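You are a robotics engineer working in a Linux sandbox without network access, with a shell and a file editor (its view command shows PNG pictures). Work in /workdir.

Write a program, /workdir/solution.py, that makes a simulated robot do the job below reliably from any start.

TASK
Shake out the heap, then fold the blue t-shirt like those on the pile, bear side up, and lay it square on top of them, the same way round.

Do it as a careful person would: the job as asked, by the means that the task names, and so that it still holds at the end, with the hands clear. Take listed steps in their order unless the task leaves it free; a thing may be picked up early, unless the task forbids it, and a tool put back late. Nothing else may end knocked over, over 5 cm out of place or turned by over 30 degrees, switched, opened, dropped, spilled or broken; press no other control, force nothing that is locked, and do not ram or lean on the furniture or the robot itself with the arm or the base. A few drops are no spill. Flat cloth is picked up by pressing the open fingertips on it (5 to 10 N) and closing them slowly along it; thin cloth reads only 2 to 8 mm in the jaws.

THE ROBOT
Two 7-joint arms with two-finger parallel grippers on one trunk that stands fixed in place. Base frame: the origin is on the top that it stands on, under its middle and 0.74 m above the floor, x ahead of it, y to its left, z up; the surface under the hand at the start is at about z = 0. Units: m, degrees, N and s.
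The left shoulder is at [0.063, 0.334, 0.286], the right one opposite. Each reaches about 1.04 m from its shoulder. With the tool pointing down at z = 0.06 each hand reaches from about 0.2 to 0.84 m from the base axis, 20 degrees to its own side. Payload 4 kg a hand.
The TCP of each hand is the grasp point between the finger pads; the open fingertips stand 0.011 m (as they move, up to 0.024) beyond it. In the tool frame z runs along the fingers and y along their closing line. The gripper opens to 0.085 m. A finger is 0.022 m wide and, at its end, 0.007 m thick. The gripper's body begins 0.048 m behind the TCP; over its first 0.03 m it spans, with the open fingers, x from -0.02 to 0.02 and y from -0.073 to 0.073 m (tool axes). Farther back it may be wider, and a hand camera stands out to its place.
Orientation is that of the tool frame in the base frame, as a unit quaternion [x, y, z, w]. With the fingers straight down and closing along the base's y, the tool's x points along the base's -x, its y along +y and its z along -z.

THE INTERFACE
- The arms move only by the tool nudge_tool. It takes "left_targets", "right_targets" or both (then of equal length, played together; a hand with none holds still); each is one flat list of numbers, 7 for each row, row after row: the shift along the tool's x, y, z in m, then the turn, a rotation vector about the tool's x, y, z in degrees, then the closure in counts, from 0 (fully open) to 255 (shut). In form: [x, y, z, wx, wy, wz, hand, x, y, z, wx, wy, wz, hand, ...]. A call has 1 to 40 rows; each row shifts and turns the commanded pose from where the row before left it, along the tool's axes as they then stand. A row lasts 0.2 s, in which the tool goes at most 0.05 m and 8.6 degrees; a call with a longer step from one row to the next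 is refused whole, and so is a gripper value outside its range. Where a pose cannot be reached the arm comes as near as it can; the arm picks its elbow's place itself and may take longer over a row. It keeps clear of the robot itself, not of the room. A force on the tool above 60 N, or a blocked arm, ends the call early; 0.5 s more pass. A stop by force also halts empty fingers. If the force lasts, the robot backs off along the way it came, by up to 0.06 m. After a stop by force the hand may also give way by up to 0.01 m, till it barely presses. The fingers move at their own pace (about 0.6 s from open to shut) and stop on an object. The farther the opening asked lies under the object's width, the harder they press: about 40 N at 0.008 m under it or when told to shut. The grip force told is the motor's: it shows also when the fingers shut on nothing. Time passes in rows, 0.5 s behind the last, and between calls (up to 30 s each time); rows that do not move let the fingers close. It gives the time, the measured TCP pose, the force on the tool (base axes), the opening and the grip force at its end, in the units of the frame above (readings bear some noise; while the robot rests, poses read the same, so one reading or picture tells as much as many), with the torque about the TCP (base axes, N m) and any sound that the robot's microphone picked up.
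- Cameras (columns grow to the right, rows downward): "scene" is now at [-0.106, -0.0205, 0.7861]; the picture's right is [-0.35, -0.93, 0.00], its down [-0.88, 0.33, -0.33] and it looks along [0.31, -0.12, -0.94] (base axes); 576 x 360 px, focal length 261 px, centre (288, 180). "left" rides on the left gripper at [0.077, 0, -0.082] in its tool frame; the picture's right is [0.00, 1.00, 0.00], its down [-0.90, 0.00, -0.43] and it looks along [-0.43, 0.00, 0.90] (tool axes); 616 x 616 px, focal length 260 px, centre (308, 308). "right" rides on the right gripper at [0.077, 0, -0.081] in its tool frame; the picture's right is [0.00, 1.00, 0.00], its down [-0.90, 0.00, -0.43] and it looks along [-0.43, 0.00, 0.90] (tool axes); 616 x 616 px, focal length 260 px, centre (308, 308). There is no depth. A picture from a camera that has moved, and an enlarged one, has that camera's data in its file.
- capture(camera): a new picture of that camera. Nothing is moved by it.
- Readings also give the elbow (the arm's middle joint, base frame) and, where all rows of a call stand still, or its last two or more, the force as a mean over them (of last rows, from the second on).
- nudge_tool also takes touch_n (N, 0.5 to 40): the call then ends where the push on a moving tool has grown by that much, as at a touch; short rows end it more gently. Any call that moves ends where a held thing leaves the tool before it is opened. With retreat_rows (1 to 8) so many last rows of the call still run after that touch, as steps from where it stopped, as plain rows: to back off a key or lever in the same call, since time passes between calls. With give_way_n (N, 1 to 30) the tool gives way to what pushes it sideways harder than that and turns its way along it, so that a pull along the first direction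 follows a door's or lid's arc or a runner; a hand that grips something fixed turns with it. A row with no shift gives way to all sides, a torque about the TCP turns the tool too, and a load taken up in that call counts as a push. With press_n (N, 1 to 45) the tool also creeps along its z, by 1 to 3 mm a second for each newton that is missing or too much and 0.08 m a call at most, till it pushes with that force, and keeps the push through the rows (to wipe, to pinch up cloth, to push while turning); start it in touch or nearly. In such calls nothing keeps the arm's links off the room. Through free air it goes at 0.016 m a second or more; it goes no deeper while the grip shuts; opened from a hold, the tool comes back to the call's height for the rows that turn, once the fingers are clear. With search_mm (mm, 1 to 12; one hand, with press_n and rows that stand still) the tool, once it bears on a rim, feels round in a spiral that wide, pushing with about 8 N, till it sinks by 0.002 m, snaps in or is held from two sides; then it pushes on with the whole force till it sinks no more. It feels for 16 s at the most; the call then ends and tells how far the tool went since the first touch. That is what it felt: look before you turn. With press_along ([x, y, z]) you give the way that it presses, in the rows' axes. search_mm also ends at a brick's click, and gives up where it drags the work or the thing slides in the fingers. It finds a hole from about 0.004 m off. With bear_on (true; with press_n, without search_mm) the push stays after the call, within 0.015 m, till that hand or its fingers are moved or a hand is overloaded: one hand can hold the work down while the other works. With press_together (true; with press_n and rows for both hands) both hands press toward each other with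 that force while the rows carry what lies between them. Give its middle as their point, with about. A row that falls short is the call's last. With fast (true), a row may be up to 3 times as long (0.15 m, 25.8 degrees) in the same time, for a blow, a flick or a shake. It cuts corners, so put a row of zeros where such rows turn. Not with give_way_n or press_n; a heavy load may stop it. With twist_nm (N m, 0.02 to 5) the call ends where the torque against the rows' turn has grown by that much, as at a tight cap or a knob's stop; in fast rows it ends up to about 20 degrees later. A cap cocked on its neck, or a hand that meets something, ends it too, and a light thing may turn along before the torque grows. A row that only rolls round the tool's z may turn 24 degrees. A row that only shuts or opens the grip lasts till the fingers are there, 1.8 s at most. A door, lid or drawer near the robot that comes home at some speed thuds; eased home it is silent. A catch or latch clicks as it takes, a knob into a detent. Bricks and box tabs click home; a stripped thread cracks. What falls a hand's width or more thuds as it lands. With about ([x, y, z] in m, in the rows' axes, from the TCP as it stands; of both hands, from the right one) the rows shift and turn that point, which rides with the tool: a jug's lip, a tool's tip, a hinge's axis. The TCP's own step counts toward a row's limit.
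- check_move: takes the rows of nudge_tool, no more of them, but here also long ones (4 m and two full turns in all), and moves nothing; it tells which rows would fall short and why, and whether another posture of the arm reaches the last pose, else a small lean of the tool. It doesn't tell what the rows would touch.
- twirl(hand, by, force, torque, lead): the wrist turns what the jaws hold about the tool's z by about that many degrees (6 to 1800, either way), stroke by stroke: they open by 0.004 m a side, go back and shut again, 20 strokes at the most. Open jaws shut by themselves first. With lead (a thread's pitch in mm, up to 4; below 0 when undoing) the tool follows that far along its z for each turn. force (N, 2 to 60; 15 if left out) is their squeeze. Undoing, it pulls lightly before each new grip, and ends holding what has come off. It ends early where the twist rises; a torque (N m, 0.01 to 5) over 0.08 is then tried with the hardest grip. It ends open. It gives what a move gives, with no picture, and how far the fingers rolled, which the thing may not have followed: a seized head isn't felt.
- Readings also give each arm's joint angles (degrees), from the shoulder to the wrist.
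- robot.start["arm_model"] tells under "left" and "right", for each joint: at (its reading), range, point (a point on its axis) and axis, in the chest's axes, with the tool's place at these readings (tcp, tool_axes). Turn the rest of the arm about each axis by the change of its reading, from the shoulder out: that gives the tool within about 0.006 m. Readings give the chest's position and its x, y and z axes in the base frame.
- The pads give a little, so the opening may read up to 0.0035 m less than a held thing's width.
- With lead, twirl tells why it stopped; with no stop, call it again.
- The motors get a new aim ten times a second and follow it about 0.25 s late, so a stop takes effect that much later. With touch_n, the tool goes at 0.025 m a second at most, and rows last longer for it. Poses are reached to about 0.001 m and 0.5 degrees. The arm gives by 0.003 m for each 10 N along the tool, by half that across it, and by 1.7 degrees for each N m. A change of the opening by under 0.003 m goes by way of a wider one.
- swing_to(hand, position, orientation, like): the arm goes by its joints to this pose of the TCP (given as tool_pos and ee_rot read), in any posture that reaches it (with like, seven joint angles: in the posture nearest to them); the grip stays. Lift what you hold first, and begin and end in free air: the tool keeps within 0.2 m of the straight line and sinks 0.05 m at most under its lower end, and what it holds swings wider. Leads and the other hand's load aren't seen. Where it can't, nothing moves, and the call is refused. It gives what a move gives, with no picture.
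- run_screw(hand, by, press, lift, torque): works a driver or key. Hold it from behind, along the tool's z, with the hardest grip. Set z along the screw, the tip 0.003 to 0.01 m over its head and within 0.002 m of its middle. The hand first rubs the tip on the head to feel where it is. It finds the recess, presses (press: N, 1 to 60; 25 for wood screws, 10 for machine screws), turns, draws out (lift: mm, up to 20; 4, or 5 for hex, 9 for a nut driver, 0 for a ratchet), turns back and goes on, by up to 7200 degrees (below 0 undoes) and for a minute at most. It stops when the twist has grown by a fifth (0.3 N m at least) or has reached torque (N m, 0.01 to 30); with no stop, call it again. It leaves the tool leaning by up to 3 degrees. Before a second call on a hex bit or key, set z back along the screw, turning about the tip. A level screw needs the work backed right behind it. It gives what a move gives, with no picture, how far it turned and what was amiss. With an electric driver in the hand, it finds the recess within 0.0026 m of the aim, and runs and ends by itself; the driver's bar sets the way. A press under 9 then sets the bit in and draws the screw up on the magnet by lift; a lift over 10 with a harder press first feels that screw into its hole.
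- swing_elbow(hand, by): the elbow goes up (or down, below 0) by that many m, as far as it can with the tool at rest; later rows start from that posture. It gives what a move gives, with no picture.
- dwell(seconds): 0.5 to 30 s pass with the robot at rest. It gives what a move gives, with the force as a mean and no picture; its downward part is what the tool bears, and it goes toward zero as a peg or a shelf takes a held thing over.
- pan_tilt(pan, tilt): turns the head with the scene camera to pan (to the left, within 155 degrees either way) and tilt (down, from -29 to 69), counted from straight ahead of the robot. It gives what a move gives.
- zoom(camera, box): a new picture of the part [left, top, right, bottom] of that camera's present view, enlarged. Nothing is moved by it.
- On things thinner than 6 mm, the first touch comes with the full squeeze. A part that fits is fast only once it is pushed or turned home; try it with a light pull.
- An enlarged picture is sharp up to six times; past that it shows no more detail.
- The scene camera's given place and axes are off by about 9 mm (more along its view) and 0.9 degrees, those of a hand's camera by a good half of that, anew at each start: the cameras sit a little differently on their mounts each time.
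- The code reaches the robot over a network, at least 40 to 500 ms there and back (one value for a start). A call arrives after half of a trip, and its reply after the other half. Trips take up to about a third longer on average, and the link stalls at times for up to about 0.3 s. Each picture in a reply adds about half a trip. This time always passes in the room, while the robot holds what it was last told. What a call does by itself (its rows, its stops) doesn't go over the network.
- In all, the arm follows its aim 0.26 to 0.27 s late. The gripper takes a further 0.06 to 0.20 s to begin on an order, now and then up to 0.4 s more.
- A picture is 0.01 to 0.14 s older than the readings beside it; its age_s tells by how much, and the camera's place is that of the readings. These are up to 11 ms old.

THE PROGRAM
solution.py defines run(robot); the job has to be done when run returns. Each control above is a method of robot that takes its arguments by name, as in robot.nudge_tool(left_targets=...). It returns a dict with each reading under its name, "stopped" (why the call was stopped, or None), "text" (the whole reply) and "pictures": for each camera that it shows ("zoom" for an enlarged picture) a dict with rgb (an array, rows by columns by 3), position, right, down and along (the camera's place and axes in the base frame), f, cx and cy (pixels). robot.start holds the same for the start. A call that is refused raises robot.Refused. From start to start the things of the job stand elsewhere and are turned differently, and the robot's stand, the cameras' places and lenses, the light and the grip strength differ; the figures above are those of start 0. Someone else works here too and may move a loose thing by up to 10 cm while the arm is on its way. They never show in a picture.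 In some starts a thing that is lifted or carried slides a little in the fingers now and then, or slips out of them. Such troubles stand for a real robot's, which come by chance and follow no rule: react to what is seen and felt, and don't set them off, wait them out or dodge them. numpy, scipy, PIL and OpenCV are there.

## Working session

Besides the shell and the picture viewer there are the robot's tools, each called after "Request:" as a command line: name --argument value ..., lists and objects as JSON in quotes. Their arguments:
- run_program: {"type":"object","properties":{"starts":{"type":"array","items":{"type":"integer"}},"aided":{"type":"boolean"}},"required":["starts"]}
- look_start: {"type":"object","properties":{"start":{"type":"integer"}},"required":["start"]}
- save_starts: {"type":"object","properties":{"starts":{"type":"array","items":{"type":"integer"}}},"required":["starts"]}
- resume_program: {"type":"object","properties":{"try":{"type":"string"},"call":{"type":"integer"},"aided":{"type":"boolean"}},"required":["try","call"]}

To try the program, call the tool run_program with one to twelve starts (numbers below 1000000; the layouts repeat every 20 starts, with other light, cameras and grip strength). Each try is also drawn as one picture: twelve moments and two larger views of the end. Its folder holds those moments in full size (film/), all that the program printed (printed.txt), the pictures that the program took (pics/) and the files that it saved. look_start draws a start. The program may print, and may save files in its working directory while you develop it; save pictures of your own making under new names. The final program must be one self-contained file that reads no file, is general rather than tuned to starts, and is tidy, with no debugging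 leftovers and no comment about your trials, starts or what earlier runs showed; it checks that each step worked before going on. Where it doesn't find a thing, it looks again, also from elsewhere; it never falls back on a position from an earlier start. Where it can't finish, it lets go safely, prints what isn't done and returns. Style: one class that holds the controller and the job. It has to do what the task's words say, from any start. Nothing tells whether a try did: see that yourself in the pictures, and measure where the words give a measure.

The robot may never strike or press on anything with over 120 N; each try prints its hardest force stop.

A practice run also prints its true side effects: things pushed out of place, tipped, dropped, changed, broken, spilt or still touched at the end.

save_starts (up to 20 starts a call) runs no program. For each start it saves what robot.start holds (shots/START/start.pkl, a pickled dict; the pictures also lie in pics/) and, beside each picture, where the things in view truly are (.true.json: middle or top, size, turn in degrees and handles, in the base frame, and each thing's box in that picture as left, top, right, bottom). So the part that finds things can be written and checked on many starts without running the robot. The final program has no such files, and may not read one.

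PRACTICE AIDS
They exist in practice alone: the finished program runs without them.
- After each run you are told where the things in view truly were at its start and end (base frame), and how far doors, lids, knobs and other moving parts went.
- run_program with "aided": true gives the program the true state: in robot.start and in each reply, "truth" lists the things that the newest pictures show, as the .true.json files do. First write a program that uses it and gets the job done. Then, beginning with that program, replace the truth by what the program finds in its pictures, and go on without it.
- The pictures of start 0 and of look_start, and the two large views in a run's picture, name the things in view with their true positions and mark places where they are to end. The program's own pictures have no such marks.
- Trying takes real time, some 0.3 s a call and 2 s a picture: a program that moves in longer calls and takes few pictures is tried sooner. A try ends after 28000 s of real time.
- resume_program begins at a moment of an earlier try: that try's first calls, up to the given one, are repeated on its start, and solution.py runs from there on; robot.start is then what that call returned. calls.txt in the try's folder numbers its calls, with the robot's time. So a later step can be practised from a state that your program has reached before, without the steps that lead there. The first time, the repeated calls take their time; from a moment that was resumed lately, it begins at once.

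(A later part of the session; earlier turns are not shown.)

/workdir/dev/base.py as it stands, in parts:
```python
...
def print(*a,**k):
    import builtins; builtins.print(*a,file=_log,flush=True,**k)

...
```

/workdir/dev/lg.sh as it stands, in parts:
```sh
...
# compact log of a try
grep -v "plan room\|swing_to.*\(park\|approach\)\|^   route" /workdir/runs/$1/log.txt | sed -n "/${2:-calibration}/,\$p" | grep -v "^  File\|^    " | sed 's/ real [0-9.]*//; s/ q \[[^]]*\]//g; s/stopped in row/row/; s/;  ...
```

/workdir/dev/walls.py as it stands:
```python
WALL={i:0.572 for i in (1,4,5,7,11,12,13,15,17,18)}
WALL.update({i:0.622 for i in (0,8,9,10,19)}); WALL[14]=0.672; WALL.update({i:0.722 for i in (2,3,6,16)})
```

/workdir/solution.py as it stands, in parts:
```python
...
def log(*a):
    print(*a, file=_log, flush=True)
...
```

```bash
cd /workdir; cat > dev/swings.py <<'E'
import re,glob,numpy as np,json
def swings(runs):
    S=[]
    for r in runs:
        for d in sorted(glob.glob(f'/workdir/runs/{r}_start*')):
            q={}
            for l in open(d+'/log.txt'):
                m=re.match(r'\[(\d+)\] (\S+) real \S+ t=(\S+) (\S*)',l)
                if not m: continue
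                before=dict(q)
                for h,j in re.findall(r'\| ([lr]) .*? q (\[.*?\])',l): q[h]=np.array(json.loads(j))
                if m.group(2)=='swing_to' and h in before:
                    S.append(dict(d=d[-12:],n=int(m.group(1)),who=m.group(4),h=h,a=before[h],got=q[h],like=np.array(json.loads(re.search(r'like (\[.*?\])',l).group(1))),other=q.get('lr'[h=='l'])))
    return S
if __name__=='__main__':
    S=swings(['020','023'])
    A,G,L=(np.array([s[k] for s in S]) for k in ('a','got','like')); dq=np.abs(G-L).max(1)
    def rep(n,m): print(n,m.sum(),'>10:',(dq[m]>10).sum(),'>20:',(dq[m]>20).sum(),'>40:',(dq[m]>40).sum())
    neg=(L[:,1]<0)|(A[:,1]<0); rep('neg',neg)
    flip=(A[:,5]*L[:,5]<=0)&~neg; rep('flip',flip)
    rest=~neg&~flip
    for lo,hi in ((0,100),(100,115),(115,120),(120,125),(125,130),(130,150)): rep(f'elbow {lo}',rest&(L[:,3]>=lo)&(L[:,3]<hi))
    for lo,hi in ((0,35),(35,45),(45,60),(60,130)): rep(f'wrist {lo}',rest&(abs(L[:,5])>=lo)&(abs(L[:,5])<hi))
    st=np.abs(L-A)[:,:6].max(1)
    for lo,hi in ((0,15),(15,25),(25,33),(33,40),(40,200)): rep(f'step {lo}',rest&(st>=lo)&(st<hi))
    for k in np.flatnonzero((dq>10)&~neg): print(S[k]['d'],S[k]['n'],S[k]['who'],A[k],L[k],G[k])
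    print(sorted({(s['d'],s['who'],s['h'],s['n']//25*25) for s,n in zip(S,neg) if n}))
E
python3 dev/swings.py | cut -c1-2500
```

```text
neg 262 >10: 8 >20: 7 >40: 5
flip 6 >10: 0 >20: 0 >40: 0
elbow 0 835 >10: 1 >20: 1 >40: 0
elbow 100 1964 >10: 3 >20: 1 >40: 0
elbow 115 643 >10: 0 >20: 0 >40: 0
elbow 120 659 >10: 2 >20: 1 >40: 1
elbow 125 445 >10: 2 >20: 2 >40: 1
elbow 130 235 >10: 3 >20: 1 >40: 0
wrist 0 50 >10: 1 >20: 1 >40: 1
wrist 35 96 >10: 1 >20: 1 >40: 0
wrist 45 272 >10: 2 >20: 0 >40: 0
wrist 60 4363 >10: 7 >20: 4 >40: 1
step 0 1055 >10: 1 >20: 1 >40: 0
step 15 851 >10: 0 >20: 0 >40: 0
step 25 559 >10: 2 >20: 1 >40: 0
step 33 2266 >10: 8 >20: 4 >40: 2
step 40 50 >10: 0 >20: 0 >40: 0
/020_start10 154 approach<pinch [ -53   89 -114  104   22   96  -24] [ -47   98 -123  104   19   99  -21] [-55  78 -98 104   8  94   7]
/020_start15 445 approach<pinch [ -36   86 -112  125   89   69   39] [   2  101 -115  141  117   59  109] [  -2   92 -106  141  122   47  102]
/020_start17 277 approach<pinch [ -86   63 -105  108   60   94    9] [ -68  100 -135  127   64   65   27] [ -87   67 -100  126   13   32   84]
/020_start17 378 park<look [-37  93 -88 126 126  36  78] [ -39   87 -124  123  110   34   84] [-53  44 -84 123  73 -28 102]
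s/020_start6 285 approach<pinch [-65  63 -91  84  63  94  89] [ -45   84 -116  102   33   60   72] [ -48   77 -108  102   22   56   83]
023_start100 194 park<look [  -7   85 -109  129  102   66  -48] [   4  103 -135  130   84   75  -19] [  -7   88 -116  130   77   50  -12]
023_start104 133 approach<pinch [ -87   61 -103  108   58   92  105] [ -78   92 -140  124   63   81  101] [ -89   81 -126  123   54   63  113]
023_start104 172 park<look [ -57   74 -104  117   42   60  -92] [ -85   96 -121  111   38   71 -101] [ -90   86 -108  111   25   63  -87]
023_start104 334 park<look [  -5  106 -103  102  117   41  102] [ -19   98 -139  132  110   56   87] [ -29   89 -127  132  112   39   80]
023_start107 148 park<look [-55  57 -65 128 108  -1  82] [-67  67 -73 125  99 -38  65] [-50  44 -37 126  90 -75  68]
023_start117 294 approach<look_down [-68  52 -77  75  24 103 115] [-105   84  -95   92   -8   75  148] [-103   66  -71   92  -30   84  170]
[('/020_start10', 'park<get_ready', 'r', 0), ('/020_start13', 'park<get_ready', 'r', 0), ('/020_start13', 'park<look', 'r', 125), ('/020_start15', 'park<get_ready', 'r', 0), ('/020_start15', 'park<look', 'r', 100), ('/020_start15', 'park<look', 'r', 425), ('/020_start17', 'park<get_ready', 'l', 0), ('/020_start17', 'park<get_ready', 'r', 0), ('/020_start17', 'park<look', 'r', 125), ('/020_start17', 'park<look', 'r', 850), ('/020_start18', 'park<get_ready', 'r', 0), ('/020_start18', 'park<look', 'r', 100), ('/020_start18', 'park<look', 'r', 375), ('023_start100', 'duck<get_ready<persist', 'r', 0), ('023_start100', 'park<get_ready', 'r', 0), ('023_start101', 'approach<pinch', 'l', 200), ('023_start101', 'approach<pinch', 'l', 225), ('023_start101', 'park<get_ready', 'r', 0), ('023_start101', 'park<look', 'l', 225), ('023_start103', 'approach<pinch',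 'l', 150), ('023_start103', 'park<look', 'l', 150), ('023_start104', 'duck<get_ready<persist', 'r', 0), ('023_start104', 'park<get_ready', 'r', 0), ('023_start105', 'duck<get_ready<persist', 'r', 0), ('023_start105', 'park<get_ready', 'r', 0), ('023_start107', 'approach<pinch', 'l', 200), ('023_start107', 'park<look', 'r', 100), ('023_start111', 'park<get_ready', 'r', 0), ('023_start112', 'approach<pinch', 'l', 200), ('023_start112', 'duck<get_ready<persist', 'r', 0), ('023_start112', 'park<get_ready', 'r', 0), ('023_start112', 'park<look', 'l', 200), ('023_start112', 'park<look', 'r', 100), ('023_start113', 'duck<get_ready<persist', 'r', 0), ('023_start113', 'park<get_ready', 'l', 0), ('023_start113', 'park<get_ready', 'r', 0), ('023_start113', 'park<get_ready', 'r', 25), ('023_start115', 'duck<get_ready<persist', 'r', 0), ('023_start115', 'park<get_ready', 'r', 0), ('023_start115', 'park<look', 'r', 100), ('023_start117', 'approach<pinch', 'l', 200), ('023_start117', 'duck<get_ready<persist', 'r', 0), ('023_start117', 'park<get_ready', 'l', 0), ('023_start117', 'park<get_ready', 'r', 0), ('023_start117', 'park<look', 'l', 225), ('023_start118', 'approach<pinch', 'l', 200), ('023_start118', 'approach<pinch', 'l', 225), ('023_start118', 'duck<get_ready<persist', 'r', 0), ('023_start118', 'park<get_ready', 'r', 0), ('023_start118', 'park<look', 'l', 225), ('023_start118', 'park<look', 'l', 250), ('023_start118', 'park<look', 'r', 100), ('023_start118', 'park<look', 'r', 125), ('s/020_start1', 'park<get_ready', 'r', 0), ('s/020_start5', 'approach<pinch', 'r', 650), ('s/020_start5', 'park<get_ready', 'r', 0), ('s/02
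```

```bash
cd /workdir; f(){ echo == $1; awk -v a=$2 -v b=$3 '/^\[/{n=substr($1,2)+0} n>=a&&n<=b' runs/023_start$1/log.txt | sed 's/ real [0-9.]*//; s/ F \[[^]]*\]//g; s/ w [0-9.]*//g; s/ like.*//; s/!!.*//' | grep -v truth | cut -c1-200; }; f 118 212 252; f 107 108 124; f 107 143 150; f 117 2 9; f 105 2 14
```

```text
== 118
[212] zoom t=501.7 close_up<look<fold_up<do_job
   NOTE sides 2 0.004432301165305311 -0.0018605445616752259 0.42909665842185624
   plan room 0.024 under way False lean 7 cpu 0.18
[213] swing_to t=505.6 approach<pinch | r [0.3363, -0.2388, 0.1264] q [-50, 79, -102, 120, 54, 77, 57] m 0.057 dq 2
[214] swing_to t=507.8 approach<pinch | r [0.1532, -0.1038, 0.127] q [-24, 92, -101, 130, 51, 66, 45] m 0.031 dq 2
[215] swing_elbow t=508.9 approach<pinch<take_edges<fold | r [0.1536, -0.1037, 0.1274] q [-23, 94, -104, 130, 52, 68, 43] m 0.031
   route 5 cpu 1.00
[216] swing_to t=514.5 approach<pinch | l [0.2937, 0.7794, 0.1793] q [-77, 48, -62, 106, -97, -86, 42] m 0.070 dq 4
[217] swing_to t=517.0 approach<pinch | l [0.2043, 0.9443, 0.3366] q [-68, 41, -27, 104, -69, -86, 41] m 0.037 dq 5
[218] swing_to t=519.5 approach<pinch | l [0.1474, 0.9791, 0.5747] q [-61, 33, 6, 103, -40, -87, 41] m 0.020 dq 3
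[219] swing_to t=521.9 approach<pinch | l [0.1126, 0.9171, 0.7685] q [-54, 24, 39, 102, -12, -86, 42] m 0.031 dq 1
[220] swing_to t=524.2 approach<pinch | l [0.0531, 0.8438, 0.8595] q [-49, 15, 69, 101, 13, -86, 43] m 0.057 dq 1
[221] swing_to t=525.6 approach<pinch | l [0.0881, 0.8116, 0.8636] q [-43, 9, 71, 103, 23, -86, 42] m 0.072 dq 2
[222] swing_to t=528.4 approach<pinch | l [0.159, 0.7071, 0.8013] q [-12, -13, 88, 111, 59, -91, 34] m 0.061 dq 1
[223] swing_to t=531.0 approach<pinch | l [0.2036, 0.6125, 0.6531] q [16, -33, 105, 119, 93, -99, 26] m 0.040 dq 4
[224] swing_to t=532.6 approach<pinch | l [0.2126, 0.5747, 0.602] q [24, -43, 105, 121, 106, -96, 24] m 0.048 dq 1
[225] swing_to t=535.2 approach<pinch | l [0.3112, 0.2639, 0.5092] q [60, -40, 82, 126, 126, -77, 18] m 0.044 dq 2
[226] swing_to t=537.3 approach<pinch | l [0.2159, 0.1183, 0.4336] q [86, -39, 66, 128, 140, -63, 14] m 0.036 dq 1
[227] swing_to t=539.7 approach<pinch | l [0.1471, 0.0787, 0.3165] q [87, -7, 65, 129, 139, -75, 18] m 0.027 dq 3
[228] swing_to t=541.7 approach<pinch | l [0.0879, 0.0936, 0.2263] q [91, 17, 64, 130, 140, -82, 17] m 0.032 dq 6
[229] swing_to t=544.0 approach<pinch | l [0.1509, 0.0553, 0.1266] q [67, 48, 59, 131, 119, -92, 4] m 0.030 dq 3
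[230] swing_elbow t=545.2 approach<pinch<take_edges<fold | l [0.1513, 0.0554, 0.1271] q [69, 50, 62, 131, 119, -94, 5] m 0.030
[231] nudge_tool t=546.8 pinch<take_edges<fold | l [0.1518, 0.0568, 0.0268] q [60, 68, 50, 131, 105, -93, 22] m 0.028 e 0.8 | r [0.1526, -0.1045, 0.0281] q [-28, 107, -89, 132, 69, 66, 48] m 0.021 e 1
[232] nudge_tool t=549.1 pinch<take_edges<fold | l [0.1583, 0.0413, 0.0263] q [61, 67, 49, 129, 104, -93, 18] m 0.034 e 3.7 | r [0.1585, -0.0881, 0.0264] q [-25, 106, -89, 130, 69, 65, 48] m 0.024 e 4
[233] nudge_tool t=554.6 fold<first_with_room<fold_top | l [0.5247, 0.0454, 0.0397] q [83, 73, 70, 130, 38, -54, -71] m 0.027 e 2.0 | r [0.5282, -0.0786, 0.039] q [-13, 85, -74, 131, 144, 83, -88] m 0
   plan room 0.013 under way True lean 15 cpu 0.03
[234] nudge_tool t=556.9 smooth_off<fold<first_with_room | l [0.5405, 0.0716, 0.0414] q [81, 79, 71, 133, 30, -62, -66] m 0.012 e 1.3 | r [0.5418, -0.0999, 0.0369] q [-7, 91, -63, 135, 163, 103, -97] 
[235] nudge_tool t=558.4 smooth_off<fold<first_with_room | l [0.5394, 0.0701, 0.1414] q [84, 62, 81, 133, 48, -53, -68] m 0.014 e 2.2 | r [0.5413, -0.0995, 0.137] q [-8, 76, -75, 137, 144, 99, -96] m 
   route 6 cpu 0.99
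[236] swing_to t=565.5 park<look | l [0.4219, 0.0222, 0.182] q [90, 30, 74, 132, 84, -40, -27] m 0.027 dq 5
[237] swing_to t=568.2 park<look | l [0.35, 0.0361, 0.2359] q [99, 10, 80, 131, 117, -40, 8] m 0.030 dq 2
[238] swing_to t=571.3 park<look | l [0.3433, 0.0758, 0.2868] q [102, -18, 75, 129, 151, -32, 51] m 0.020 dq 3
[239] swing_to t=572.4 park<look | l [0.3442, 0.0782, 0.288] q [102, -19, 74, 130, 153, -32, 53] m 0.021 dq 4
[240] swing_to t=575.1 park<look | l [0.1655, 0.1437, 0.4623] q [74, -45, 53, 129, 141, -68, 58] m 0.029 dq 1
[241] swing_to t=583.5 park<look | l [-0.0713, 0.2526, 0.5092] q [161, -51, -45, 126, 45, 79, 89] m 0.011 dq 179
   route 6 cpu 0.44
[242] swing_to t=586.5 park<look | l [-0.0914, 0.311, 0.4366] q [125, -60, -58, 119, 19, 77, 94] m 0.062 dq 1
[243] swing_to t=587.8 park<look | l [-0.1092, 0.3187, 0.4181] q [117, -62, -60, 117, 14, 76, 94] m 0.066 dq 2
[244] swing_to t=590.6 park<look | l [-0.3764, 0.4751, 0.6124] q [108, -55, -58, 94, -2, 39, 74] m 0.071 dq 3
[245] swing_to t=592.0 park<look | l [-0.4072, 0.5216, 0.6902] q [105, -54, -57, 88, -8, 30, 71] m 0.077 dq 2
[246] swing_to t=596.4 park<look | l [-0.1722, 0.7164, 1.1318] q [94, -38, -65, 50, -35, -36, 56] m 0.102 dq 13
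[247] swing_to t=598.8 park<look | l [0.0608, 0.7047, 1.1365] q [81, -39, -49, 32, -57, -60, 29] m 0.071 dq 1
[248] swing_to t=601.4 park<look | l [0.0337, 0.5454, 1.1734] q [43, -32, -13, 51, -57, -54, 34] m 0.121 dq 1
[249] swing_to t=604.0 park<look | l [0.0898, 0.6677, 1.0885] q [5, -25, 21, 69, -56, -49, 38] m 0.087 dq 2
[250] swing_to t=605.8 park<look | l [-0.0139, 0.7669, 1.0024] q [-12, -22, 37, 78, -55, -47, 41] m 0.132 dq 2
[251] swing_to t=608.4 park<look | l [-0.0941, 0.6887, 1.0065] q [-48, -18, 18, 78, -63, -53, 32] m 0.105 dq 0
[252] swing_to t=610.8 park<look | l [-0.1547, 0.6418, 0.979] q [-82, -14, 1, 78, -70, -60, 25] m 0.122 dq 3
== 107
[108] nudge_tool t=236.0 let_go<shake_out<first_with_room | l [0.4705, 0.1476, 0.1506] q [-48, 74, -95, 122, 76, 46, 118] m 0.038 e 2.2 | r [0.201, 0.1934, 0.1514] q [94, 27, 19, 116, 2, 6, -125] m 0.
   route 2 cpu 0.02
[109] swing_to t=238.6 park<look | l [0.3598, 0.4219, 0.1541] q [-67, 57, -99, 124, 61, 82, 113] m 0.047 dq 2
[110] swing_to t=239.8 park<look | l [0.3141, 0.4742, 0.1747] q [-72, 54, -101, 125, 59, 91, 112] m 0.045 dq 1
[111] swing_to t=241.4 park<look | l [0.3519, 0.56, 0.203] q [-87, 61, -103, 108, 59, 92, 116] m 0.057 dq 2
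   route 6 cpu 0.34
[112] swing_to t=244.1 park<look | r [0.28, 0.0076, 0.333] q [68, -9, 6, 120, 12, 36, -101] m 0.048 dq 3
[113] swing_to t=246.5 park<look | r [0.2607, -0.2585, 0.4213] q [44, -45, -3, 123, 20, 65, -75] m 0.050 dq 3
[114] swing_to t=248.1 park<look | r [0.2011, -0.3739, 0.4276] q [36, -61, -8, 124, 28, 80, -68] m 0.046 dq 1
[115] swing_to t=250.7 park<look | r [0.1379, -0.5746, 0.7052] q [14, -60, -1, 104, 64, 72, -83] m 0.101 dq 1
[116] swing_to t=251.6 park<look | r [0.1254, -0.5844, 0.719] q [13, -60, 0, 103, 65, 71, -84] m 0.103 dq 2
[117] swing_to t=254.1 park<look | r [0.0736, -0.6625, 0.82] q [-26, -30, 1, 88, 80, 73, -81] m 0.099 dq 1
[118] swing_to t=255.0 park<look | r [0.0648, -0.6775, 0.8287] q [-29, -26, 1, 86, 83, 75, -80] m 0.072 dq 1
[119] swing_to t=257.1 park<look | r [-0.0853, -0.6201, 0.9322] q [-59, -21, -4, 72, 90, 75, -77] m 0.079 dq 0
[120] swing_to t=259.7 park<look | r [-0.1231, -0.8509, 0.4911] q [-70, 17, 9, 107, 93, 72, -84] m 0.090 dq 2
[121] swing_to t=260.9 park<look | r [-0.1708, -0.8197, 0.3775] q [-73, 26, 12, 116, 94, 70, -87] m 0.069 dq 3
[122] swing_to t=263.2 park<look | r [0.0307, -0.8323, 0.2206] q [-74, 37, -20, 113, 83, 76, -96] m 0.066 dq 4
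[123] swing_to t=265.5 park<look | r [0.2145, -0.731, 0.1374] q [-79, 46, -54, 111, 72, 81, -103] m 0.077 dq 4
[124] swing_to t=267.9 park<look | r [0.3354, -0.5934, 0.1736] q [-85, 56, -90, 108, 60, 87, -110] m 0.070 dq 5
== 107
[143] nudge_tool t=325.2 let_go<shake_out<first_with_room | l [0.4984, 0.1108, 0.1491] q [-15, 80, -104, 129, 112, 98, 67] m 0.033 e 4.3 | r [0.5018, -0.1868, 0.147] q [-55, 57, -65, 128, 108, -1, 82]
   route 3 cpu 0.23
[144] swing_to t=327.1 park<look | l [0.5244, 0.1444, 0.1941] q [-8, 60, -89, 120, 101, 97, 56] m 0.028 dq 5
[145] swing_to t=329.6 park<look | l [0.482, 0.3472, 0.2158] q [-47, 66, -113, 126, 87, 98, 66] m 0.042 dq 4
[146] swing_to t=331.0 park<look | l [0.4458, 0.4151, 0.2322] q [-60, 70, -124, 128, 82, 101, 70] m 0.035 dq 3
[147] swing_to t=332.9 park<look | l [0.3522, 0.5605, 0.2029] q [-87, 61, -102, 107, 58, 92, 69] m 0.059 dq 2
   route 3 cpu 0.42
[148] swing_to t=337.8 park<look | r [0.505, -0.1881, 0.3742] q [-50, 44, -37, 126, 90, -75, 68] m -0.025 dq 37
   route 2 cpu 0.08
[149] swing_to t=340.4 park<look | r [0.4984, -0.5371, 0.4113] q [-84, 28, -28, 130, 77, -77, 62] m 0.033 dq 2
[150] swing_to t=342.7 park<look | r [0.2462, -0.7786, 0.4718] q [-119, 15, -19, 134, 64, -79, 58] m 0.022 dq 3
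== 117
[2] capture t=1.9 capture<survey<get_ready<persist
   plan room -0.045 under way True lean 0 cpu 0.01
   plan room -0.045 under way True lean 0 cpu 0.01
[3] nudge_tool t=4.1 get_ready<persist | l [0.3755, -0.0242, 0.2423] q [64, 26, 24, 86, -11, 70, 142] m -0.035 e 0.1 | r [0.2344, -0.2943, 0.3424] q [-53, -26, -34, 114, -14, 89, -158] m -0.045 e 0.1
[4] swing_to t=5.7 duck<get_ready<persist | l [0.2598, -0.0482, 0.1674] q [72, 33, 16, 91, -9, 70, 139] m 0.021 dq 4
[5] swing_to t=7.4 duck<get_ready<persist | r [0.2295, -0.2821, 0.3756] q [-48, -40, -28, 113, -16, 88, -155] m 0.008 dq 2
   route 7 cpu 0.75
[6] swing_to t=12.5 park<get_ready | l [0.1955, 0.0353, 0.1772] q [66, 26, -12, 104, 15, 71, 143] m 0.032 dq 3
[7] swing_to t=14.4 park<get_ready | l [0.2961, 0.0443, 0.2722] q [55, 11, -18, 107, 30, 67, 145] m 0.051 dq 1
[8] swing_to t=17.2 park<get_ready | l [0.2211, 0.0685, 0.4485] q [50, -25, -9, 108, 1, 63, 138] m 0.042 dq 1
[9] swing_to t=23.5 park<get_ready STOP stopped (left hand): the arm was blocked (upper arm on something outside); the commanded pose is now the measured one | l [0.0903, 0.1285, 0.6005] q [131, -33, 
   route 5 cpu 0.17
== 105
[2] capture t=1.4 capture<survey<get_ready<persist
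   plan room -0.009 under way True lean 0 cpu 0.01
[3] nudge_tool t=3.0 get_ready<persist | l [0.3763, -0.0018, 0.2424] q [71, 26, 37, 90, -16, 70, 149] m -0.009 e 0.2 | r [0.2297, -0.2976, 0.3297] q [-77, -36, -38, 116, -21, 93, -137] m -0.004 e 0.1
[4] swing_to t=4.1 duck<get_ready<persist | l [0.3285, -0.0054, 0.1937] q [71, 30, 30, 93, -14, 69, 146] m 0.023 dq 5
[5] swing_to t=5.4 duck<get_ready<persist | r [0.2492, -0.3545, 0.3565] q [-79, -32, -27, 115, -23, 90, -136] m 0.027 dq 0
   route 5 cpu 0.54
[6] swing_to t=9.7 park<get_ready | l [0.375, 0.3511, 0.2873] q [70, 43, 58, 103, 22, 82, 88] m 0.040 dq 3
[7] swing_to t=12.7 park<get_ready | l [0.3155, 0.4351, 0.478] q [66, 50, 72, 110, 49, 94, 45] m 0.047 dq 1
[8] REFUSED swing_to swing_to was refused: it found no way there; nothing moved
   route 4 cpu 0.23
[9] REFUSED swing_to swing_to was refused: it found no way there; nothing moved
   route 5 cpu 0.57
[10] REFUSED swing_to swing_to was refused: it found no way there; nothing moved
   route 3 cpu 0.35
[11] swing_to t=16.7 park<get_ready | l [0.3507, 0.5407, 0.3414] q [29, 54, 34, 110, 54, 95, 54] m 0.032 dq 1
[12] swing_to t=18.8 park<get_ready | l [0.3092, 0.6086, 0.2024] q [0, 59, 5, 109, 58, 94, 62] m 0.043 dq 0
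[13] swing_to t=21.1 park<get_ready | l [0.3009, 0.5529, 0.1475] q [-17, 57, -30, 116, 60, 99, 70] m 0.039 dq 1
[14] swing_to t=23.5 park<get_ready | l [0.3204, 0.5062, 0.1618] q [-34, 53, -65, 122, 63, 104, 78] m 0.018 dq 2
```

```bash
cd /workdir; cat > dev/travels.py <<'E'
import sys; sys.path.insert(0,'/workdir/dev')
from swings import *
from walls import WALL
def travels(runs):
    T=[]
    for s in swings(runs):
        if 'duck' in s['who']: continue
        if T and T[-1]['d']==s['d'] and T[-1]['h']==s['h'] and T[-1]['who']==s['who'] and s['n']-T[-1]['m']<=1+3*(s['n']<15): T[-1].update(end=s['like'],m=s['n']); T[-1]['via'].append(s['like'])
        else: T.append(dict(s,end=s['like'],m=s['n'],via=[s['like']],wall=WALL[int(s['d'].split('start')[1])%20]))
    return T
if __name__=='__main__':
    T=travels(['020','023']); print(len(T))
    E=np.array([t['end'] for t in T if 'approach' in t['who']]); A=np.array([t['a'] for t in T if 'get_ready' not in t['who']])
    for X in (E,A):
        print(len(X))
        for j in range(7): print(j+1,np.percentile(X[:,j],[0,1,3,10,50,90,97,99,100]).round())
    print('ends');  [print(t['d'],t['n'],t['who'],t['h'],t['a'],t['end'],len(t['via'])) for t in T if 'approach' in t['who'] and (t['end'][2]>-20 or t['end'][5]<40)]
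    print('starts'); [print(t['d'],t['n'],t['who'],t['h'],t['a'],len(t['via'])) for t in T if 'park<look' in t['who'] and (t['a'][2]>0 or t['a'][5]<0)]
E
python3 dev/travels.py | cut -c1-150
```

```text
1653
881
1 [-144. -123. -113.  -90.  -19.   24.   43.   71.   92.]
2 [-56.  25.  29.  41.  61.  76.  94.  96. 106.]
3 [-136. -121. -113. -100.  -88.  -64.  -13.   53.   86.]
4 [ 38.  61.  72.  81. 116. 128. 131. 132. 134.]
5 [-165. -135. -120.    5.   58.   91.  110.  120.  140.]
6 [-107.  -97.  -85.   36.   78.  103.  107.  107.  107.]
7 [-165. -162. -122.  -62.   40.  118.  164.  165.  165.]
1607
1 [-158. -142. -109.  -87.  -66.  -18.    4.   86.   94.]
2 [-34.  27.  39.  54.  61.  74.  85.  94. 106.]
3 [-130. -118. -113. -104.  -98.  -72.  -16.   19.  113.]
4 [ 56.  73.  81.  84. 108. 124. 129. 132. 138.]
5 [-165. -124. -122.    6.   59.   90.  112.  126.  146.]
6 [-107.  -95.  -91.   29.   90.   95.  106.  107.  107.]
7 [-165. -135. -112.  -88.   26.  116.  163.  165.  166.]
ends
s/020_start1 27 approach<calibrate l [ -86   61 -102  107   59   92  116] [-54  55 -74 116  29  38  56] 3
s/020_start1 42 approach<calibrate l [-54  54 -75 116  29  38  56] [-33  59 -83 123  65  33   2] 1
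/020_start10 31 approach<calibrate l [-48  53 -67 107  21  40  66] [-33  58 -82 123  64  33   3] 2
/020_start10 180 approach<pinch l [-79  61 -98 100  60  92  84] [ 92  44  38  81 -29  65 -47] 7
/020_start10 221 approach<look_down r [-80  60 -97 100  59  91 -47] [ -61   23   15   91    2   95 -165] 4
/020_start13 15 approach<calibrate l [ -86   63 -105  108   60   94  111] [-55  57 -77 117  34  39  51] 2
/020_start13 30 approach<calibrate l [-55  56 -76 117  32  38  53] [-33  57 -81 123  62  31   4] 1
/020_start13 516 approach<look_down r [ -87   60 -102  108   58   91  -44] [ -62   25   15   88    2   97 -163] 4
/020_start15 27 approach<calibrate l [ -84   60 -100  105 -122  -90  -19] [ -52   53  -71  114 -155  -38 -119] 2
/020_start15 41 approach<calibrate l [ -52   54  -72  114 -153  -38 -121] [ -29   67  -85  108 -135  -51 -134] 1
/020_start15 63 approach<pinch l [ -88   58 -100  108 -123  -89 -111] [  29   69  -92  101 -120  -80   49] 4
/020_start15 77 approach<pinch l [ -87   60 -102  108 -122  -90   14] [ -33   78 -112  123 -112  -97   -4] 2
/020_start15 96 approach<pinch l [ -87   61 -102  108 -122  -92    0] [  -1   55  -95  129 -125  -78  -31] 3
/020_start15 134 approach<pinch l [ -87   61 -103  108 -121  -92  116] [  18   58  -81  125 -132  -94  -31] 5
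/020_start15 160 approach<pinch l [ -86   63 -104  108 -120  -94   93] [-22  55 -78 122 -81 -58 -96] 3
/020_start15 187 approach<pinch l [ -87   58 -100  107 -123  -89 -111] [  38   70  -90   87 -110  -91   65] 5
/020_start15 731 approach<look_down r [ -87   59 -100  107   57   90 -111] [ -95   26  -18   88   16   97 -165] 3
/020_start16 28 approach<calibrate l [-37  60 -63  84  21  52  68] [-33  57 -81 123  63  31   4] 2
/020_start16 161 approach<pinch l [-64  63 -91  83  63  94 110] [ 86  61  51  52 -36  76 -49] 8
/020_start17 23 approach<calibrate l [ -87   61 -103  108   59   92  116] [-55  56 -77 118  33  38  52] 3
/020_start17 38 approach<calibrate l [-56  55 -76 118  32  37  53] [-32  58 -81 121  58  34   8] 1
/020_start17 870 approach<pinch r [ -88   58 -100  108   57   89  -88] [ -3  69 -75 109 119  38 123] 4
/020_start18 21 approach<calibrate l [ -86   61 -102  107   59   92  115] [-54  54 -73 115  26  38  59] 3
/020_start18 37 approach<calibrate l [-53  53 -73 115  26  38  59] [-33  58 -82 123  64  32   3] 2
/020_start18 393 approach<pinch r [ -87   59 -100  107   57   90 -110] [ -3  70 -76 103 100  35 144] 3
/020_start18 593 approach<look_down r [ -86   62 -104  107   59   94  -93] [ -94   29  -17   82   17   99 -165] 3
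s/020_start5 19 approach<calibrate l [ -90   61 -104  110   58   92  116] [-56  54 -76 120  30  36  54] 3
s/020_start5 35 approach<calibrate l [-56  52 -75 121  29  35  56] [-33  58 -82 123  64  33   3] 1
s/020_start5 140 approach<pinch l [ -86   62 -104  107   59   94  115] [  -5   56  -91  129 -133  -83 -105] 7
s/020_start5 173 approach<pinch l [ -87   59 -101  107 -122  -90  -37] [ -19   55  -78  120  -85  -65 -104] 4
s/020_start5 202 approach<pinch l [ -88   58 -100  108 -123  -89 -111] [   9   55  -83  117 -138  -68  -78] 3
s/020_start5 218 approach<pinch l [ -86   61 -103  107 -121  -92   23] [ -22   72  -98  104 -110  -95   40] 3
s/020_start5 239 approach<pinch l [ -86   63 -105  108 -120  -94    9] [ -18   74  -99  102 -109  -96   36] 3
s/020_start5 260 approach<pinch l [ -86   63 -105  108 -120  -94    3] [ -26   54  -86  117 -119  -70  -60] 2
s/020_start5 272 approach<pinch l [ -87   60 -101  108 -122  -90   11] [ -37   79 -113  123 -112  -97    7] 2
s/020_start5 291 approach<pinch l [ -87   60 -102  107 -122  -91   10] [ -26   70  -97  107 -112  -89   33] 3
s/020_start5 312 approach<pinch l [ -87   60 -102  107 -122  -91   14] [  -6   69  -90  101  -99 -102   28] 4
s/020_start5 334 approach<pinch l [ -87   61 -102  107 -122  -92   13] [  28   70  -80   66 -108  -81  -25] 5
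s/020_start5 348 approach<pinch l [ -86   63 -104  107 -120  -94   11] [ -36   72 -107  123 -114  -93  -10] 2
s/020_start5 370 approach<pinch l [ -86   63 -105  108 -120  -95   12] [  -1   56  -91  123 -131  -78  -61] 3
s/020_start5 388 approach<pinch l [ -87   60 -102  108 -122  -92    6] [   1   55  -95  129 -125  -77  -36] 3
s/020_start5 416 approach<pinch l [ -87   61 -102  108 -121  -92  116] [  -6   57  -95  131 -131  -84 -100] 4
s/020_start5 442 approach<pinch l [ -87   60 -101  107 -122  -91    1] [-20  59 -83 120 -84 -71 -99] 4
s/020_start5 470 approach<pinch l [ -87   59 -101  108 -123  -90 -108] [   4   55  -87  120 -135  -71  -75] 3
s/020_start5 490 approach<pinch l [ -87   61 -103  108 -121  -92   22] [ -15   60  -95  122 -119  -78  -37] 2
s/020_start5 510 approach<pinch l [ -87   60 -101  108 -122  -91   12] [  -3   56  -91  123 -130  -78  -61] 3
s/020_start5 527 approach<pinch l [ -87   61 -102  108 -122  -92   20] [ -25   66  -92  105 -112  -89   27] 3
s/020_start5 539 approach<pinch l [ -87   60 -102  108 -122  -91   16] [ -35   83 -116  124 -111  -98   -7] 2
s/020_start5 558 approach<pinch l [ -87   60 -102  108 -122  -91   27] [ -35   94 -122  120  -88 -103  -44] 2
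s/020_start5 577 approach<pinch l [ -86   63 -104  108 -120  -94  -85] [  -4   60  -99  127 -120  -82  -28] 3
s/020_start5 601 approach<pinch l [ -86   62 -104  107 -121  -94  -11] [-22  55 -79 119 -89 -59 -95] 4
s/020_start5 629 approach<pinch l [ -88   58 -100  108 -123  -89 -111] [  44   69  -83   77 -106  -90   72] 5
s/020_start5 648 approach<pinch l [ -87   60 -102  108 -122  -91   71] [ -13   94 -102  115 -134  -81   50] 4
s/020_start5 653 approach<pinch r [ -87   60 -102  108   58   91   67] [ 66  49  65 130 -60  94   5] 10
s/020_start5 686 approach<look_down r [ -87   59 -101  108   58   90  -78] [ -93   35  -18   72   18  104 -162] 3
s/020_start6 31 approach<calibrate l [-37  57 -59  86  15  50  74] [-33  57 -81 123  63  31   4] 2
s/020_start6 66 approach<pinch r [-65  63 -92  84  63  94 116] [  1  30 -13 102   0  52  81] 4
s/020_start6 109 approach<pinch l [-65  63 -92  84  63  94 116] [ 62  18  44 128 -21  46   6] 6
s/020_start6 164 approach<pinch l [-65  63 -91  84  63  94 104] [ 62  23   3 114   1  40 -34] 5
s/020_start6 604 approach<pinch l [-65  65 -95  84  65  96 115] [ 22  16  -7 126   0  44 -20] 3
s/020_start6 653 approach<pinch l [-65  63 -91  83  63  94 105] [ 85  56  47  59 -38  78 -43] 7
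s/020_start6 697 approach<pinch r [-65  63 -91  84  63  94 116] [26 33 -4 96 -4 48 64] 4
s/020_start7 668 approach<pinch r [ -87   60 -102  107   58   92   68] [ 71  49  66 134 -63  94   5] 12
s/020_start7 701 approach<look_down r [ -87   59 -101  107   58   90  -70] [ -94   26  -13   86   16   96 -161] 3
s/020_start9 32 approach<calibrate l [-47  52 -66 106  18  40  68] [-32  56 -80 123  61  30   5] 2
s/020_start9 225 approach<look_down r [-80  60 -97 100  59  91 -64] [ -69   26    7   85    5   98 -162] 3
023_start100 36 approach<calibrate l [-46  54 -66 104  21  42  66] [-33  59 -83 123  65  33   2] 2
023_start100 198 approach<look_down r [-80  59 -97 101  59  90 -89] [ -67   24    9   88    4   97 -162] 3
023_start101 28 approach<calibrate l [ -85   61 -102  107   59   92  116] [-54  55 -74 116  29  38  56] 3
023_start101 43 approach<calibrate l [-53  54 -74 116  30  37  56] [-33  58 -82 123  63  32   4] 1
023_start101 219 approach<pinch l [ -87   59 -100  107   57   90 -104] [ 71  49  64 130 -60  94   6] 10
023_start101 251 approach<look_down r [ -86   60 -102  107   58   91  -86] [ -92   25  -15   88   14   96 -162] 3
023_start103 29 approach<calibrate l [-36  61 -62  82  20  53  70] [-33  57 -81 123  63  31   4] 2
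023_start103 105 approach<pinch l [-64  62 -91  83  63  94 116] [ 60  16  36 129 -17  42   0] 5
023_start103 199 approach<pinch r [-64  63 -91  83  63  94 116] [ 78  60  86 110 -68  80 -61] 10
023_start104 21 approach<calibrate l [ -89   61 -104  110   58   92  116] [-55  54 -74 117  28  38  57] 2
023_start104 34 approach<calibrate l [-55  54 -74 117  27  38  58] [-33  57 -81 123  62  31   5] 1
023_start104 199 approach<look_down r [ -87   62 -104  108   59   93  -89] [ -84   29   -8   81   12   99 -165] 3
023_start104 259 approach<pinch l [ -88   60 -102  108 -122  -91   58] [ -18   65  -92  108 -116  -82   29] 3
023_start104 272 approach<pinch l [ -87   60 -102  108 -122  -91   21] [ -24   63  -99  124 -119  -84  -24] 2
023_start104 292 approach<pinch l [ -87   60 -102  108 -122  -91   14] [ -15   69  -92  101 -106  -97   21] 3
023_start104 316 approach<pinch l [ -87   60 -102  108 -122  -91    5] [  35   67  -83   83 -113  -87 -108] 5
023_start104 339 approach<pinch l [ -88   59 -100  108 -123  -90  -98] [ -50   65 -116  116 -131  -84  -48] 1
023_start105 24 approach<calibrate l [ -83   61 -101  105   59   92  116] [-52  55 -72 113  27  39  59] 3
023_start105 41 approach<calibrate l [-52  54 -72 112  27  39  59] [-32  56 -80 123  62  30   5] 1
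023_start105 230 approach<look_down r [ -87   59 -100  107   58   90  -87] [ -93   34  -18   73   18  103 -165] 3
023_start107 18 approach<calibrate l [ -85   61 -102  106   59   92  108] [-53  55 -73 115  28  38  57] 2
023_start107 33 approach<calibrate l [-53  54 -73 115  28  38  58] [-33  56 -80 123  61  30   5] 1
023_start107 127 approach<pinch r [ -87   59 -100  107   57   90 -112] [ -1  65 -73 105 100  34 139] 4
023_start107 163 approach<pinch r [ -87   60 -102  108 -121  -91   83] [  37   67  -87   89 -113  -87   54] 5
023_start107 182 approach<pinch r [ -87   60 -102  107 -122  -91   47] [-21  56 -81 117 -94 -70 -98] 3
023_start107 206 approach<pinch r [ -86   62 -104  108 -120  -94 -113] [ -20   96 -100  125 -133  -71   44] 2
023_start107 208 approach<pinch l [ -87   59 -101  107   57   90 -106] [ 73  49  62 129 -60  93   4] 11
023_start107 239 approach<look_down r [ -88   59 -101  108 -123  -89  -88] [-120   40  -64   85 -148 -107   -7] 1
023_start107 246 approach<pinch r [ -87   60 -101  107 -122  -91   -5] [   1   59  -85  120 -113  -66  -27] 3
023_start107 256 approach<look_down r [-156   55  -97  117 -118 -100  146] [ -93   26  -13   87 -165  -97   18] 3
023_start111 26 approach<calibrate l [ -82   61 -100  104   60   92  116] [-50  53 -69 111  22  38  64] 2
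023_start111 39 approach<calibrate l [-50  52 -68 112  21  38  64] [-33  59 -83 123  65  33   2] 2
023_start111 186 approach<pinch l [ -87   61 -102  107   59   92   67] [-18  56 -72 128  18  36  83] 2
023_start111 212 approach<look_down r [ -87   59 -101  107   58   90  -76] [ -70   26    5   86    5   97 -162] 3
023_start111 273 approach<pinch l [ -87   60 -102  108 -122  -91   42] [ -26   62  -96  121 -116  -75  -11] 2
023_start111 292 approach<pinch l [ -87   60 -101  107 -122  -90   16] [ -28   62  -97  122 -117  -81  -20] 2
023_start111 312 approach<pinch l [ -87   60 -101  107 -122  -91   16] [ -35   88 -115  111  -99  -96  -13] 2
023_start111 335 approach<pinch l [ -86   63 -104  107 -120  -94  -85] [ 10  58 -83 113 -99 -59 -56] 4
023_start111 351 approach<pinch l [ -85   63 -105  107 -120  -95   -6] [  25   72  -85   67 -113  -90   55] 4
023_start111 364 approach<pinch l [ -87   60 -102  107 -122  -91   17] [ -39   69 -103  123 -115  -86   -1] 2
023_start112 19 approach<calibrate l [ -89   61 -104  110   58   92  116] [-56  53 -75 120  29  36  56] 2
023_start112 34 approach<calibrate l [-56  53 -74 120  28  36  57] [-33  57 -81 123  63  31   4] 1
023_start112 127 approach<pinch r [ -87   59 -101  107   57   90  -91] [ -1  67 -73 107 116  35 127] 4
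023_start112 199 approach<pinch l [ -87   61 -103  108   58   92   68] [ 73  50  64 130 -61  94   5] 12
023_start112 236 approach<look_down r [ -87   60 -102  108 -122  -91   46] [-113   35  -52   85 -153 -104   -2] 2
023_start112 244 approach<pinch r [ -87   60 -101  108 -122  -90    1] [   0   61  -88  121 -112  -68  -28] 3
023_start112 254 approach<look_down r [-158   54  -98  120 -122  -99  128] [ -94   27  -18   85 -164  -98   13] 3
023_start113 30 approach<calibrate l [ -88   61 -104  108   58   92  116] [-55  54 -75 118  29  37  56] 3
023_start113 45 approach<calibrate l [-55  54 -75 118  29  36  56] [-33  58 -82 123  64  32   3] 1
023_start113 216 approach<look_down r [ -87   59 -101  107   58   90  -84] [ -64   24   12   88    3   97 -165] 4
023_start115 32 approach<calibrate l [-53  56 -75 115  32  39  54] [-32  56 -80 123  61  30   5] 1
023_start115 197 approach<pinch l [ -88   59 -101  108   57   89 -111] [ 75  46  63 132 -64  91   0] 9
023_start115 227 approach<look_down r [ -86   63 -105  108   60   94  -83] [ -94   27  -17   86   15   98 -162] 3
023_start117 26 approach<calibrate l [ -89   61 -104  110   58   92  116] [-56  56 -78 118  34  38  51] 3
023_start117 41 approach<calibrate l [-56  56 -77 119  33  37  52] [-33  58 -82 123  64  32   3] 1
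023_start117 206 approach<pinch l [ -87   61 -102  108   58   92   62] [ 75  50  76 130 -58  95   7] 20
023_start117 251 approach<look_down r [ -86   62 -104  107   59   94  -87] [ -68   30    8   79    4  100 -165] 4
023_start118 25 approach<calibrate l [ -85   63 -104  106 -120  -94  -40] [ -53   55  -74  115 -151  -38 -123] 3
023_start118 41 approach<calibrate l [ -53   53  -72  115 -153  -37 -121] [ -29   67  -84  108 -136  -51 -134] 1
023_start118 65 approach<pinch l [ -87   59 -100  107 -123  -89 -111] [  26   61  -78   98 -139  -67 -110] 4
023_start118 79 approach<pinch l [ -87   60 -102  108 -122  -92    5] [ -36   72 -105  122 -114  -90    7] 2
023_start118 104 approach<pinch l [ -87   60 -101  108 -122  -90   -3] [   2   56  -94  125 -123  -77  -36] 3
023_start118 136 approach<pinch l [ -87   61 -103  108 -121  -92  116] [ -12   59  -99  132 -130  -81 -102] 4
023_start118 164 approach<pinch l [ -87   59 -101  108 -122  -90    2] [-21  54 -79 116 -94 -60 -93] 3
023_start118 192 approach<pinch l [ -87   58 -100  107 -123  -89 -111] [  43   80 -103   80  -97 -104   55] 7
023_start118 216 approach<pinch l [ -87   60 -102  107 -122  -91   41] [ 69  51  62 131 119 -95   6] 14
023_start118 324 approach<pinch l [ -87   59 -101  108 -122  -90  -66] [ -13   54  -78  105 -124  -71  -78] 4
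023_start118 337 approach<pinch l [ -87   60 -102  107 -122  -91   10] [ -41   69 -103  122 -115  -89   -8] 2
023_start118 362 approach<pinch l [ -87   60 -102  107 -122  -91   11] [   9   55  -85  115 -126  -71  -77] 3
starts
/020_start10 192 park<look l [ 79  19  30 123 -27  38 -28] 6
/020_start10 227 park<look r [ -59   23   18   92    1   96 -163] 4
/020_start13 125 park<look r [ 92  29  17 116   4   2 -98] 13
/020_start13 506 park<look l [ 32  54 -25 131 -46 -85  58] 6
/020_start13 522 park<look r [ -60   25   18   88    2   97 -162] 4
/020_start15 58 park<look l [ -30   67  -85  108 -135  -51 -134] 3
/020_start15 74 park<look l [ -42   59  -95  123 -122  -72   12] 2
/020_start15 91 park<look l [ -33   81 -112  125  -84  -94   -1] 2
/020_start15 112 park<look l [-52  74 -95 128 -93 -45 123] 4
/020_start15 116 park<look r [  90   29   13  109   17   14 -126] 11
/020_start15 148 park<look l [ -17   77 -102  128  -73  -97   93] 6
/020_start15 174 park<look l [ -17   62  -78  121  -66  -46 -114] 5
/020_start15 197 park<look l [   1   63 -102  128 -111  -75   59] 3
/020_start15 430 park<look r [  91   29   16  110    7   11 -104] 12
/020_start16 174 park<look l [ 62  26  26 111 -30  42 -17] 6
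/020_start17 132 park<look r [ 92  28  16 114   1   8 -98] 11
/020_start17 855 park<look r [ 93  29  18 114  -8   5 -91] 14
/020_start18 112 park<look r [ 93  28  18 118 -30   1 -62] 13
/020_start18 380 park<look r [  90   28   15  114    6    6 -113] 12
/020_start18 581 park<look l [ 26  54 -38 127 -54 -84  55] 5
s/020_start5 129 park<look r [  84   28    8  113   13    7 -115] 10
s/020_start5 165 park<look l [-15  63 -90 123 -81 -84 -40] 3
s/020_start5 189 park<look l [ -16   62  -78  122  -66  -52 -119] 3
s/020_start5 213 park<look l [ -36   90 -119  107 -108  -98   22] 2
s/020_start5 234 park<look l [ -32   70 -101  110 -114  -81   10] 2
s/020_start5 255 park<look l [ -34   73 -108  116 -114  -86    4] 2
s/020_start5 269 park<look l [ -41   62  -98  122 -121  -77    9] 2
s/020_start5 286 park<look l [ -34   76 -108  112 -109  -89    8] 2
s/020_start5 307 park<look l [ -30   65  -95  108 -115  -75   12] 2
s/020_start5 329 park<look l [ -36   71 -103  112 -115  -83   11] 2
s/020_start5 345 park<look l [ -42   61  -97  122 -121  -75   11] 2
s/020_start5 362 park<look l [ -34   74 -104  108 -110  -86   12] 2
s/020_start5 382 park<look l [ -36   84 -113  127  -82  -92    4] 2
s/020_start5 404 park<look l [-51  71 -93 128 -94 -41 123] 3
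s/020_start5 407 park<look r [  86   28   10  113   12    8 -102] 8
s/020_start5 434 park<look l [ -13   71 -100  114  -87  -97   -1] 3
s/020_start5 457 park<look l [ -37   91  -84  129  -39  -36 -111] 4
s/020_start5 482 park<look l [ -36   91 -120  108 -108  -97   21] 2
s/020_start5 501 park<look l [ -34   77 -108  110 -104  -87   10] 2
s/020_start5 522 park<look l [ -34   83 -114  106 -108  -98   19] 2
s/020_start5 536 park<look l [ -42   56  -93  123 -124  -69   14] 2
s/020_start5 553 park<look l [ -38   88 -118  115  -97  -96   25] 2
s/020_start5 571 park<look l [ -35   79 -111  118  -96  -91  -85] 3
s/020_start5 593 park<look l [-22  67 -96 119 -86 -80 -11] 3
s/020_start5 617 park<look l [ -16   59  -76  121  -68  -45 -119] 4
s/020_start5 640 park<look l [  -6   57  -96  127 -111  -68   69] 4
s/020_start5 668 park<look l [   8   75  -61  131  -30 -106  -79] 4
s/020_start5 672 park<look r [  88   63   83  131 -123   45  -80] 13
s/020_start6 101 park<look r [ 75  27  13 111 -22  17 -60] 7
s/020_start6 128 park<look l [ 34  44  29  77 -37  58  95] 8
s/020_start6 594 park<look r [ 81  28  20 111 -33  18 -50] 9
s/020_start6 665 park<look l [ 76  29  36 109 -33  46 -19] 5
s/020_start7 135 park<look r [ 92  29  17 115  -1   3 -98] 7
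s/020_start7 579 park<look r [  81   28    6  113   10    6 -112] 13
s/020_start7 685 park<look l [ 23  52 -34 132 -46 -82  46] 5
s/020_start7 690 park<look r [  91   63   75  132 -147   32  -73] 10
s/020_start9 230 park<look r [ -69   26    7   85    4   98 -162] 3
023_start100 204 park<look r [ -67   24    8   88    4   96 -163] 3
023_start101 235 park<look l [  77   62   83  130 -123   67  -77] 11
023_start103 98 park<look r [ 80  27  20 112 -33  17 -50] 6
023_start103 123 park<look l [ 28  44  20  74 -31  59  91] 6
023_start104 189 park<look l [ 35  54 -32 122 -66 -86  56] 5
023_start104 269 park<look l [ -42   55  -90  122 -128  -68   19] 2
023_start104 286 park<look l [ -32   71 -102  108 -108  -83   12] 3
023_start104 307 park<look l [-31  67 -98 115 -99 -78   3] 2
023_start104 330 park<look l [  -1   59  -71  106 -154  -86 -101] 4
023_start105 217 park<look l [-12  54 -37 138  10 -60  48] 7
023_start107 112 park<look r [  94   27   19  116    2    6 -125] 14
023_start107 148 park<look r [-55  57 -65 128 108  -1  82] 9
023_start107 178 park<look r [   4   61 -101  129 -114  -69   45] 3
023_start107 201 park<look r [ -32   69  -87  127  -68  -49 -113] 4
023_start107 225 park<look l [  86   73   84  134 -141   64  -73] 9
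023_start107 234 park<look r [-31  67 -85 132 -56 -61 -91] 4
023_start107 243 park<look r [-120   40  -65   86 -147 -107   -7] 2
023_start111 193 park<look l [-25  54 -51 135   5 -41  41] 14
023_start111 218 park<look r [ -69   26    7   86    5   97 -162] 4
023_start111 287 park<look l [ -30   66  -95  106 -115  -76   14] 2
023_start111 307 park<look l [ -34   72 -102  107 -110  -84   14] 2
023_start111 326 park<look l [ -33   68 -105  121 -120  -83  -85] 4
023_start111 346 park<look l [ -32   72 -110  123 -118  -87   -6] 2
023_start111 361 park<look l [ -42   57  -93  122 -124  -70   15] 2
023_start112 113 park<look r [ 90  27  16 114  -4   9 -94] 13
023_start112 218 park<look l [  92   62   78  131 -137   40  -79] 12
023_start112 230 park<look r [ 28  56 -35 129 -62 -92  44] 5
023_start112 241 park<look r [-112   34  -51   85 -153 -103   -1] 2
023_start113 223 park<look r [ -62   25   15   88    2   97 -163] 4
023_start115 111 park<look r [ 89  26  14 117   2   6 -96] 9
023_start115 212 park<look l [  85   64   76  133 -143   55  -71] 10
023_start117 232 park<look l [  82   64   81  135 -136   61  -66] 14
023_start117 258 park<look r [ -66   30   11   79    3  100 -164] 4
023_start118 60 park<look l [ -29   67  -84  108 -136  -51 -134] 3
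023_start118 76 park<look l [ -37   70 -104  122 -118  -86    3] 2
023_start118 93 park<look l [-34  65 -97 123 -88 -74  -5] 3
023_start118 116 park<look l [-52  71 -92 128 -93 -39 122] 3
023_start118 119 park<look r [ 90  28  16 116   2   4 -93] 16
023_start118 156 park<look l [ -16   77 -105  123  -78  -97    0] 3
023_start118 178 park<look l [ -16   63  -80  120  -70  -51 -119] 6
023_start118 205 park<look l [  17   74 -107  120 -107  -90   39] 4
023_start118 236 park<look l [ 84  62  81 133  48 -53 -68] 22
023_start118 334 park<look l [ -40   63  -99  122 -120  -78    7] 2
023_start118 353 park<look l [ -34   68  -99  113 -104  -74    9] 2
```

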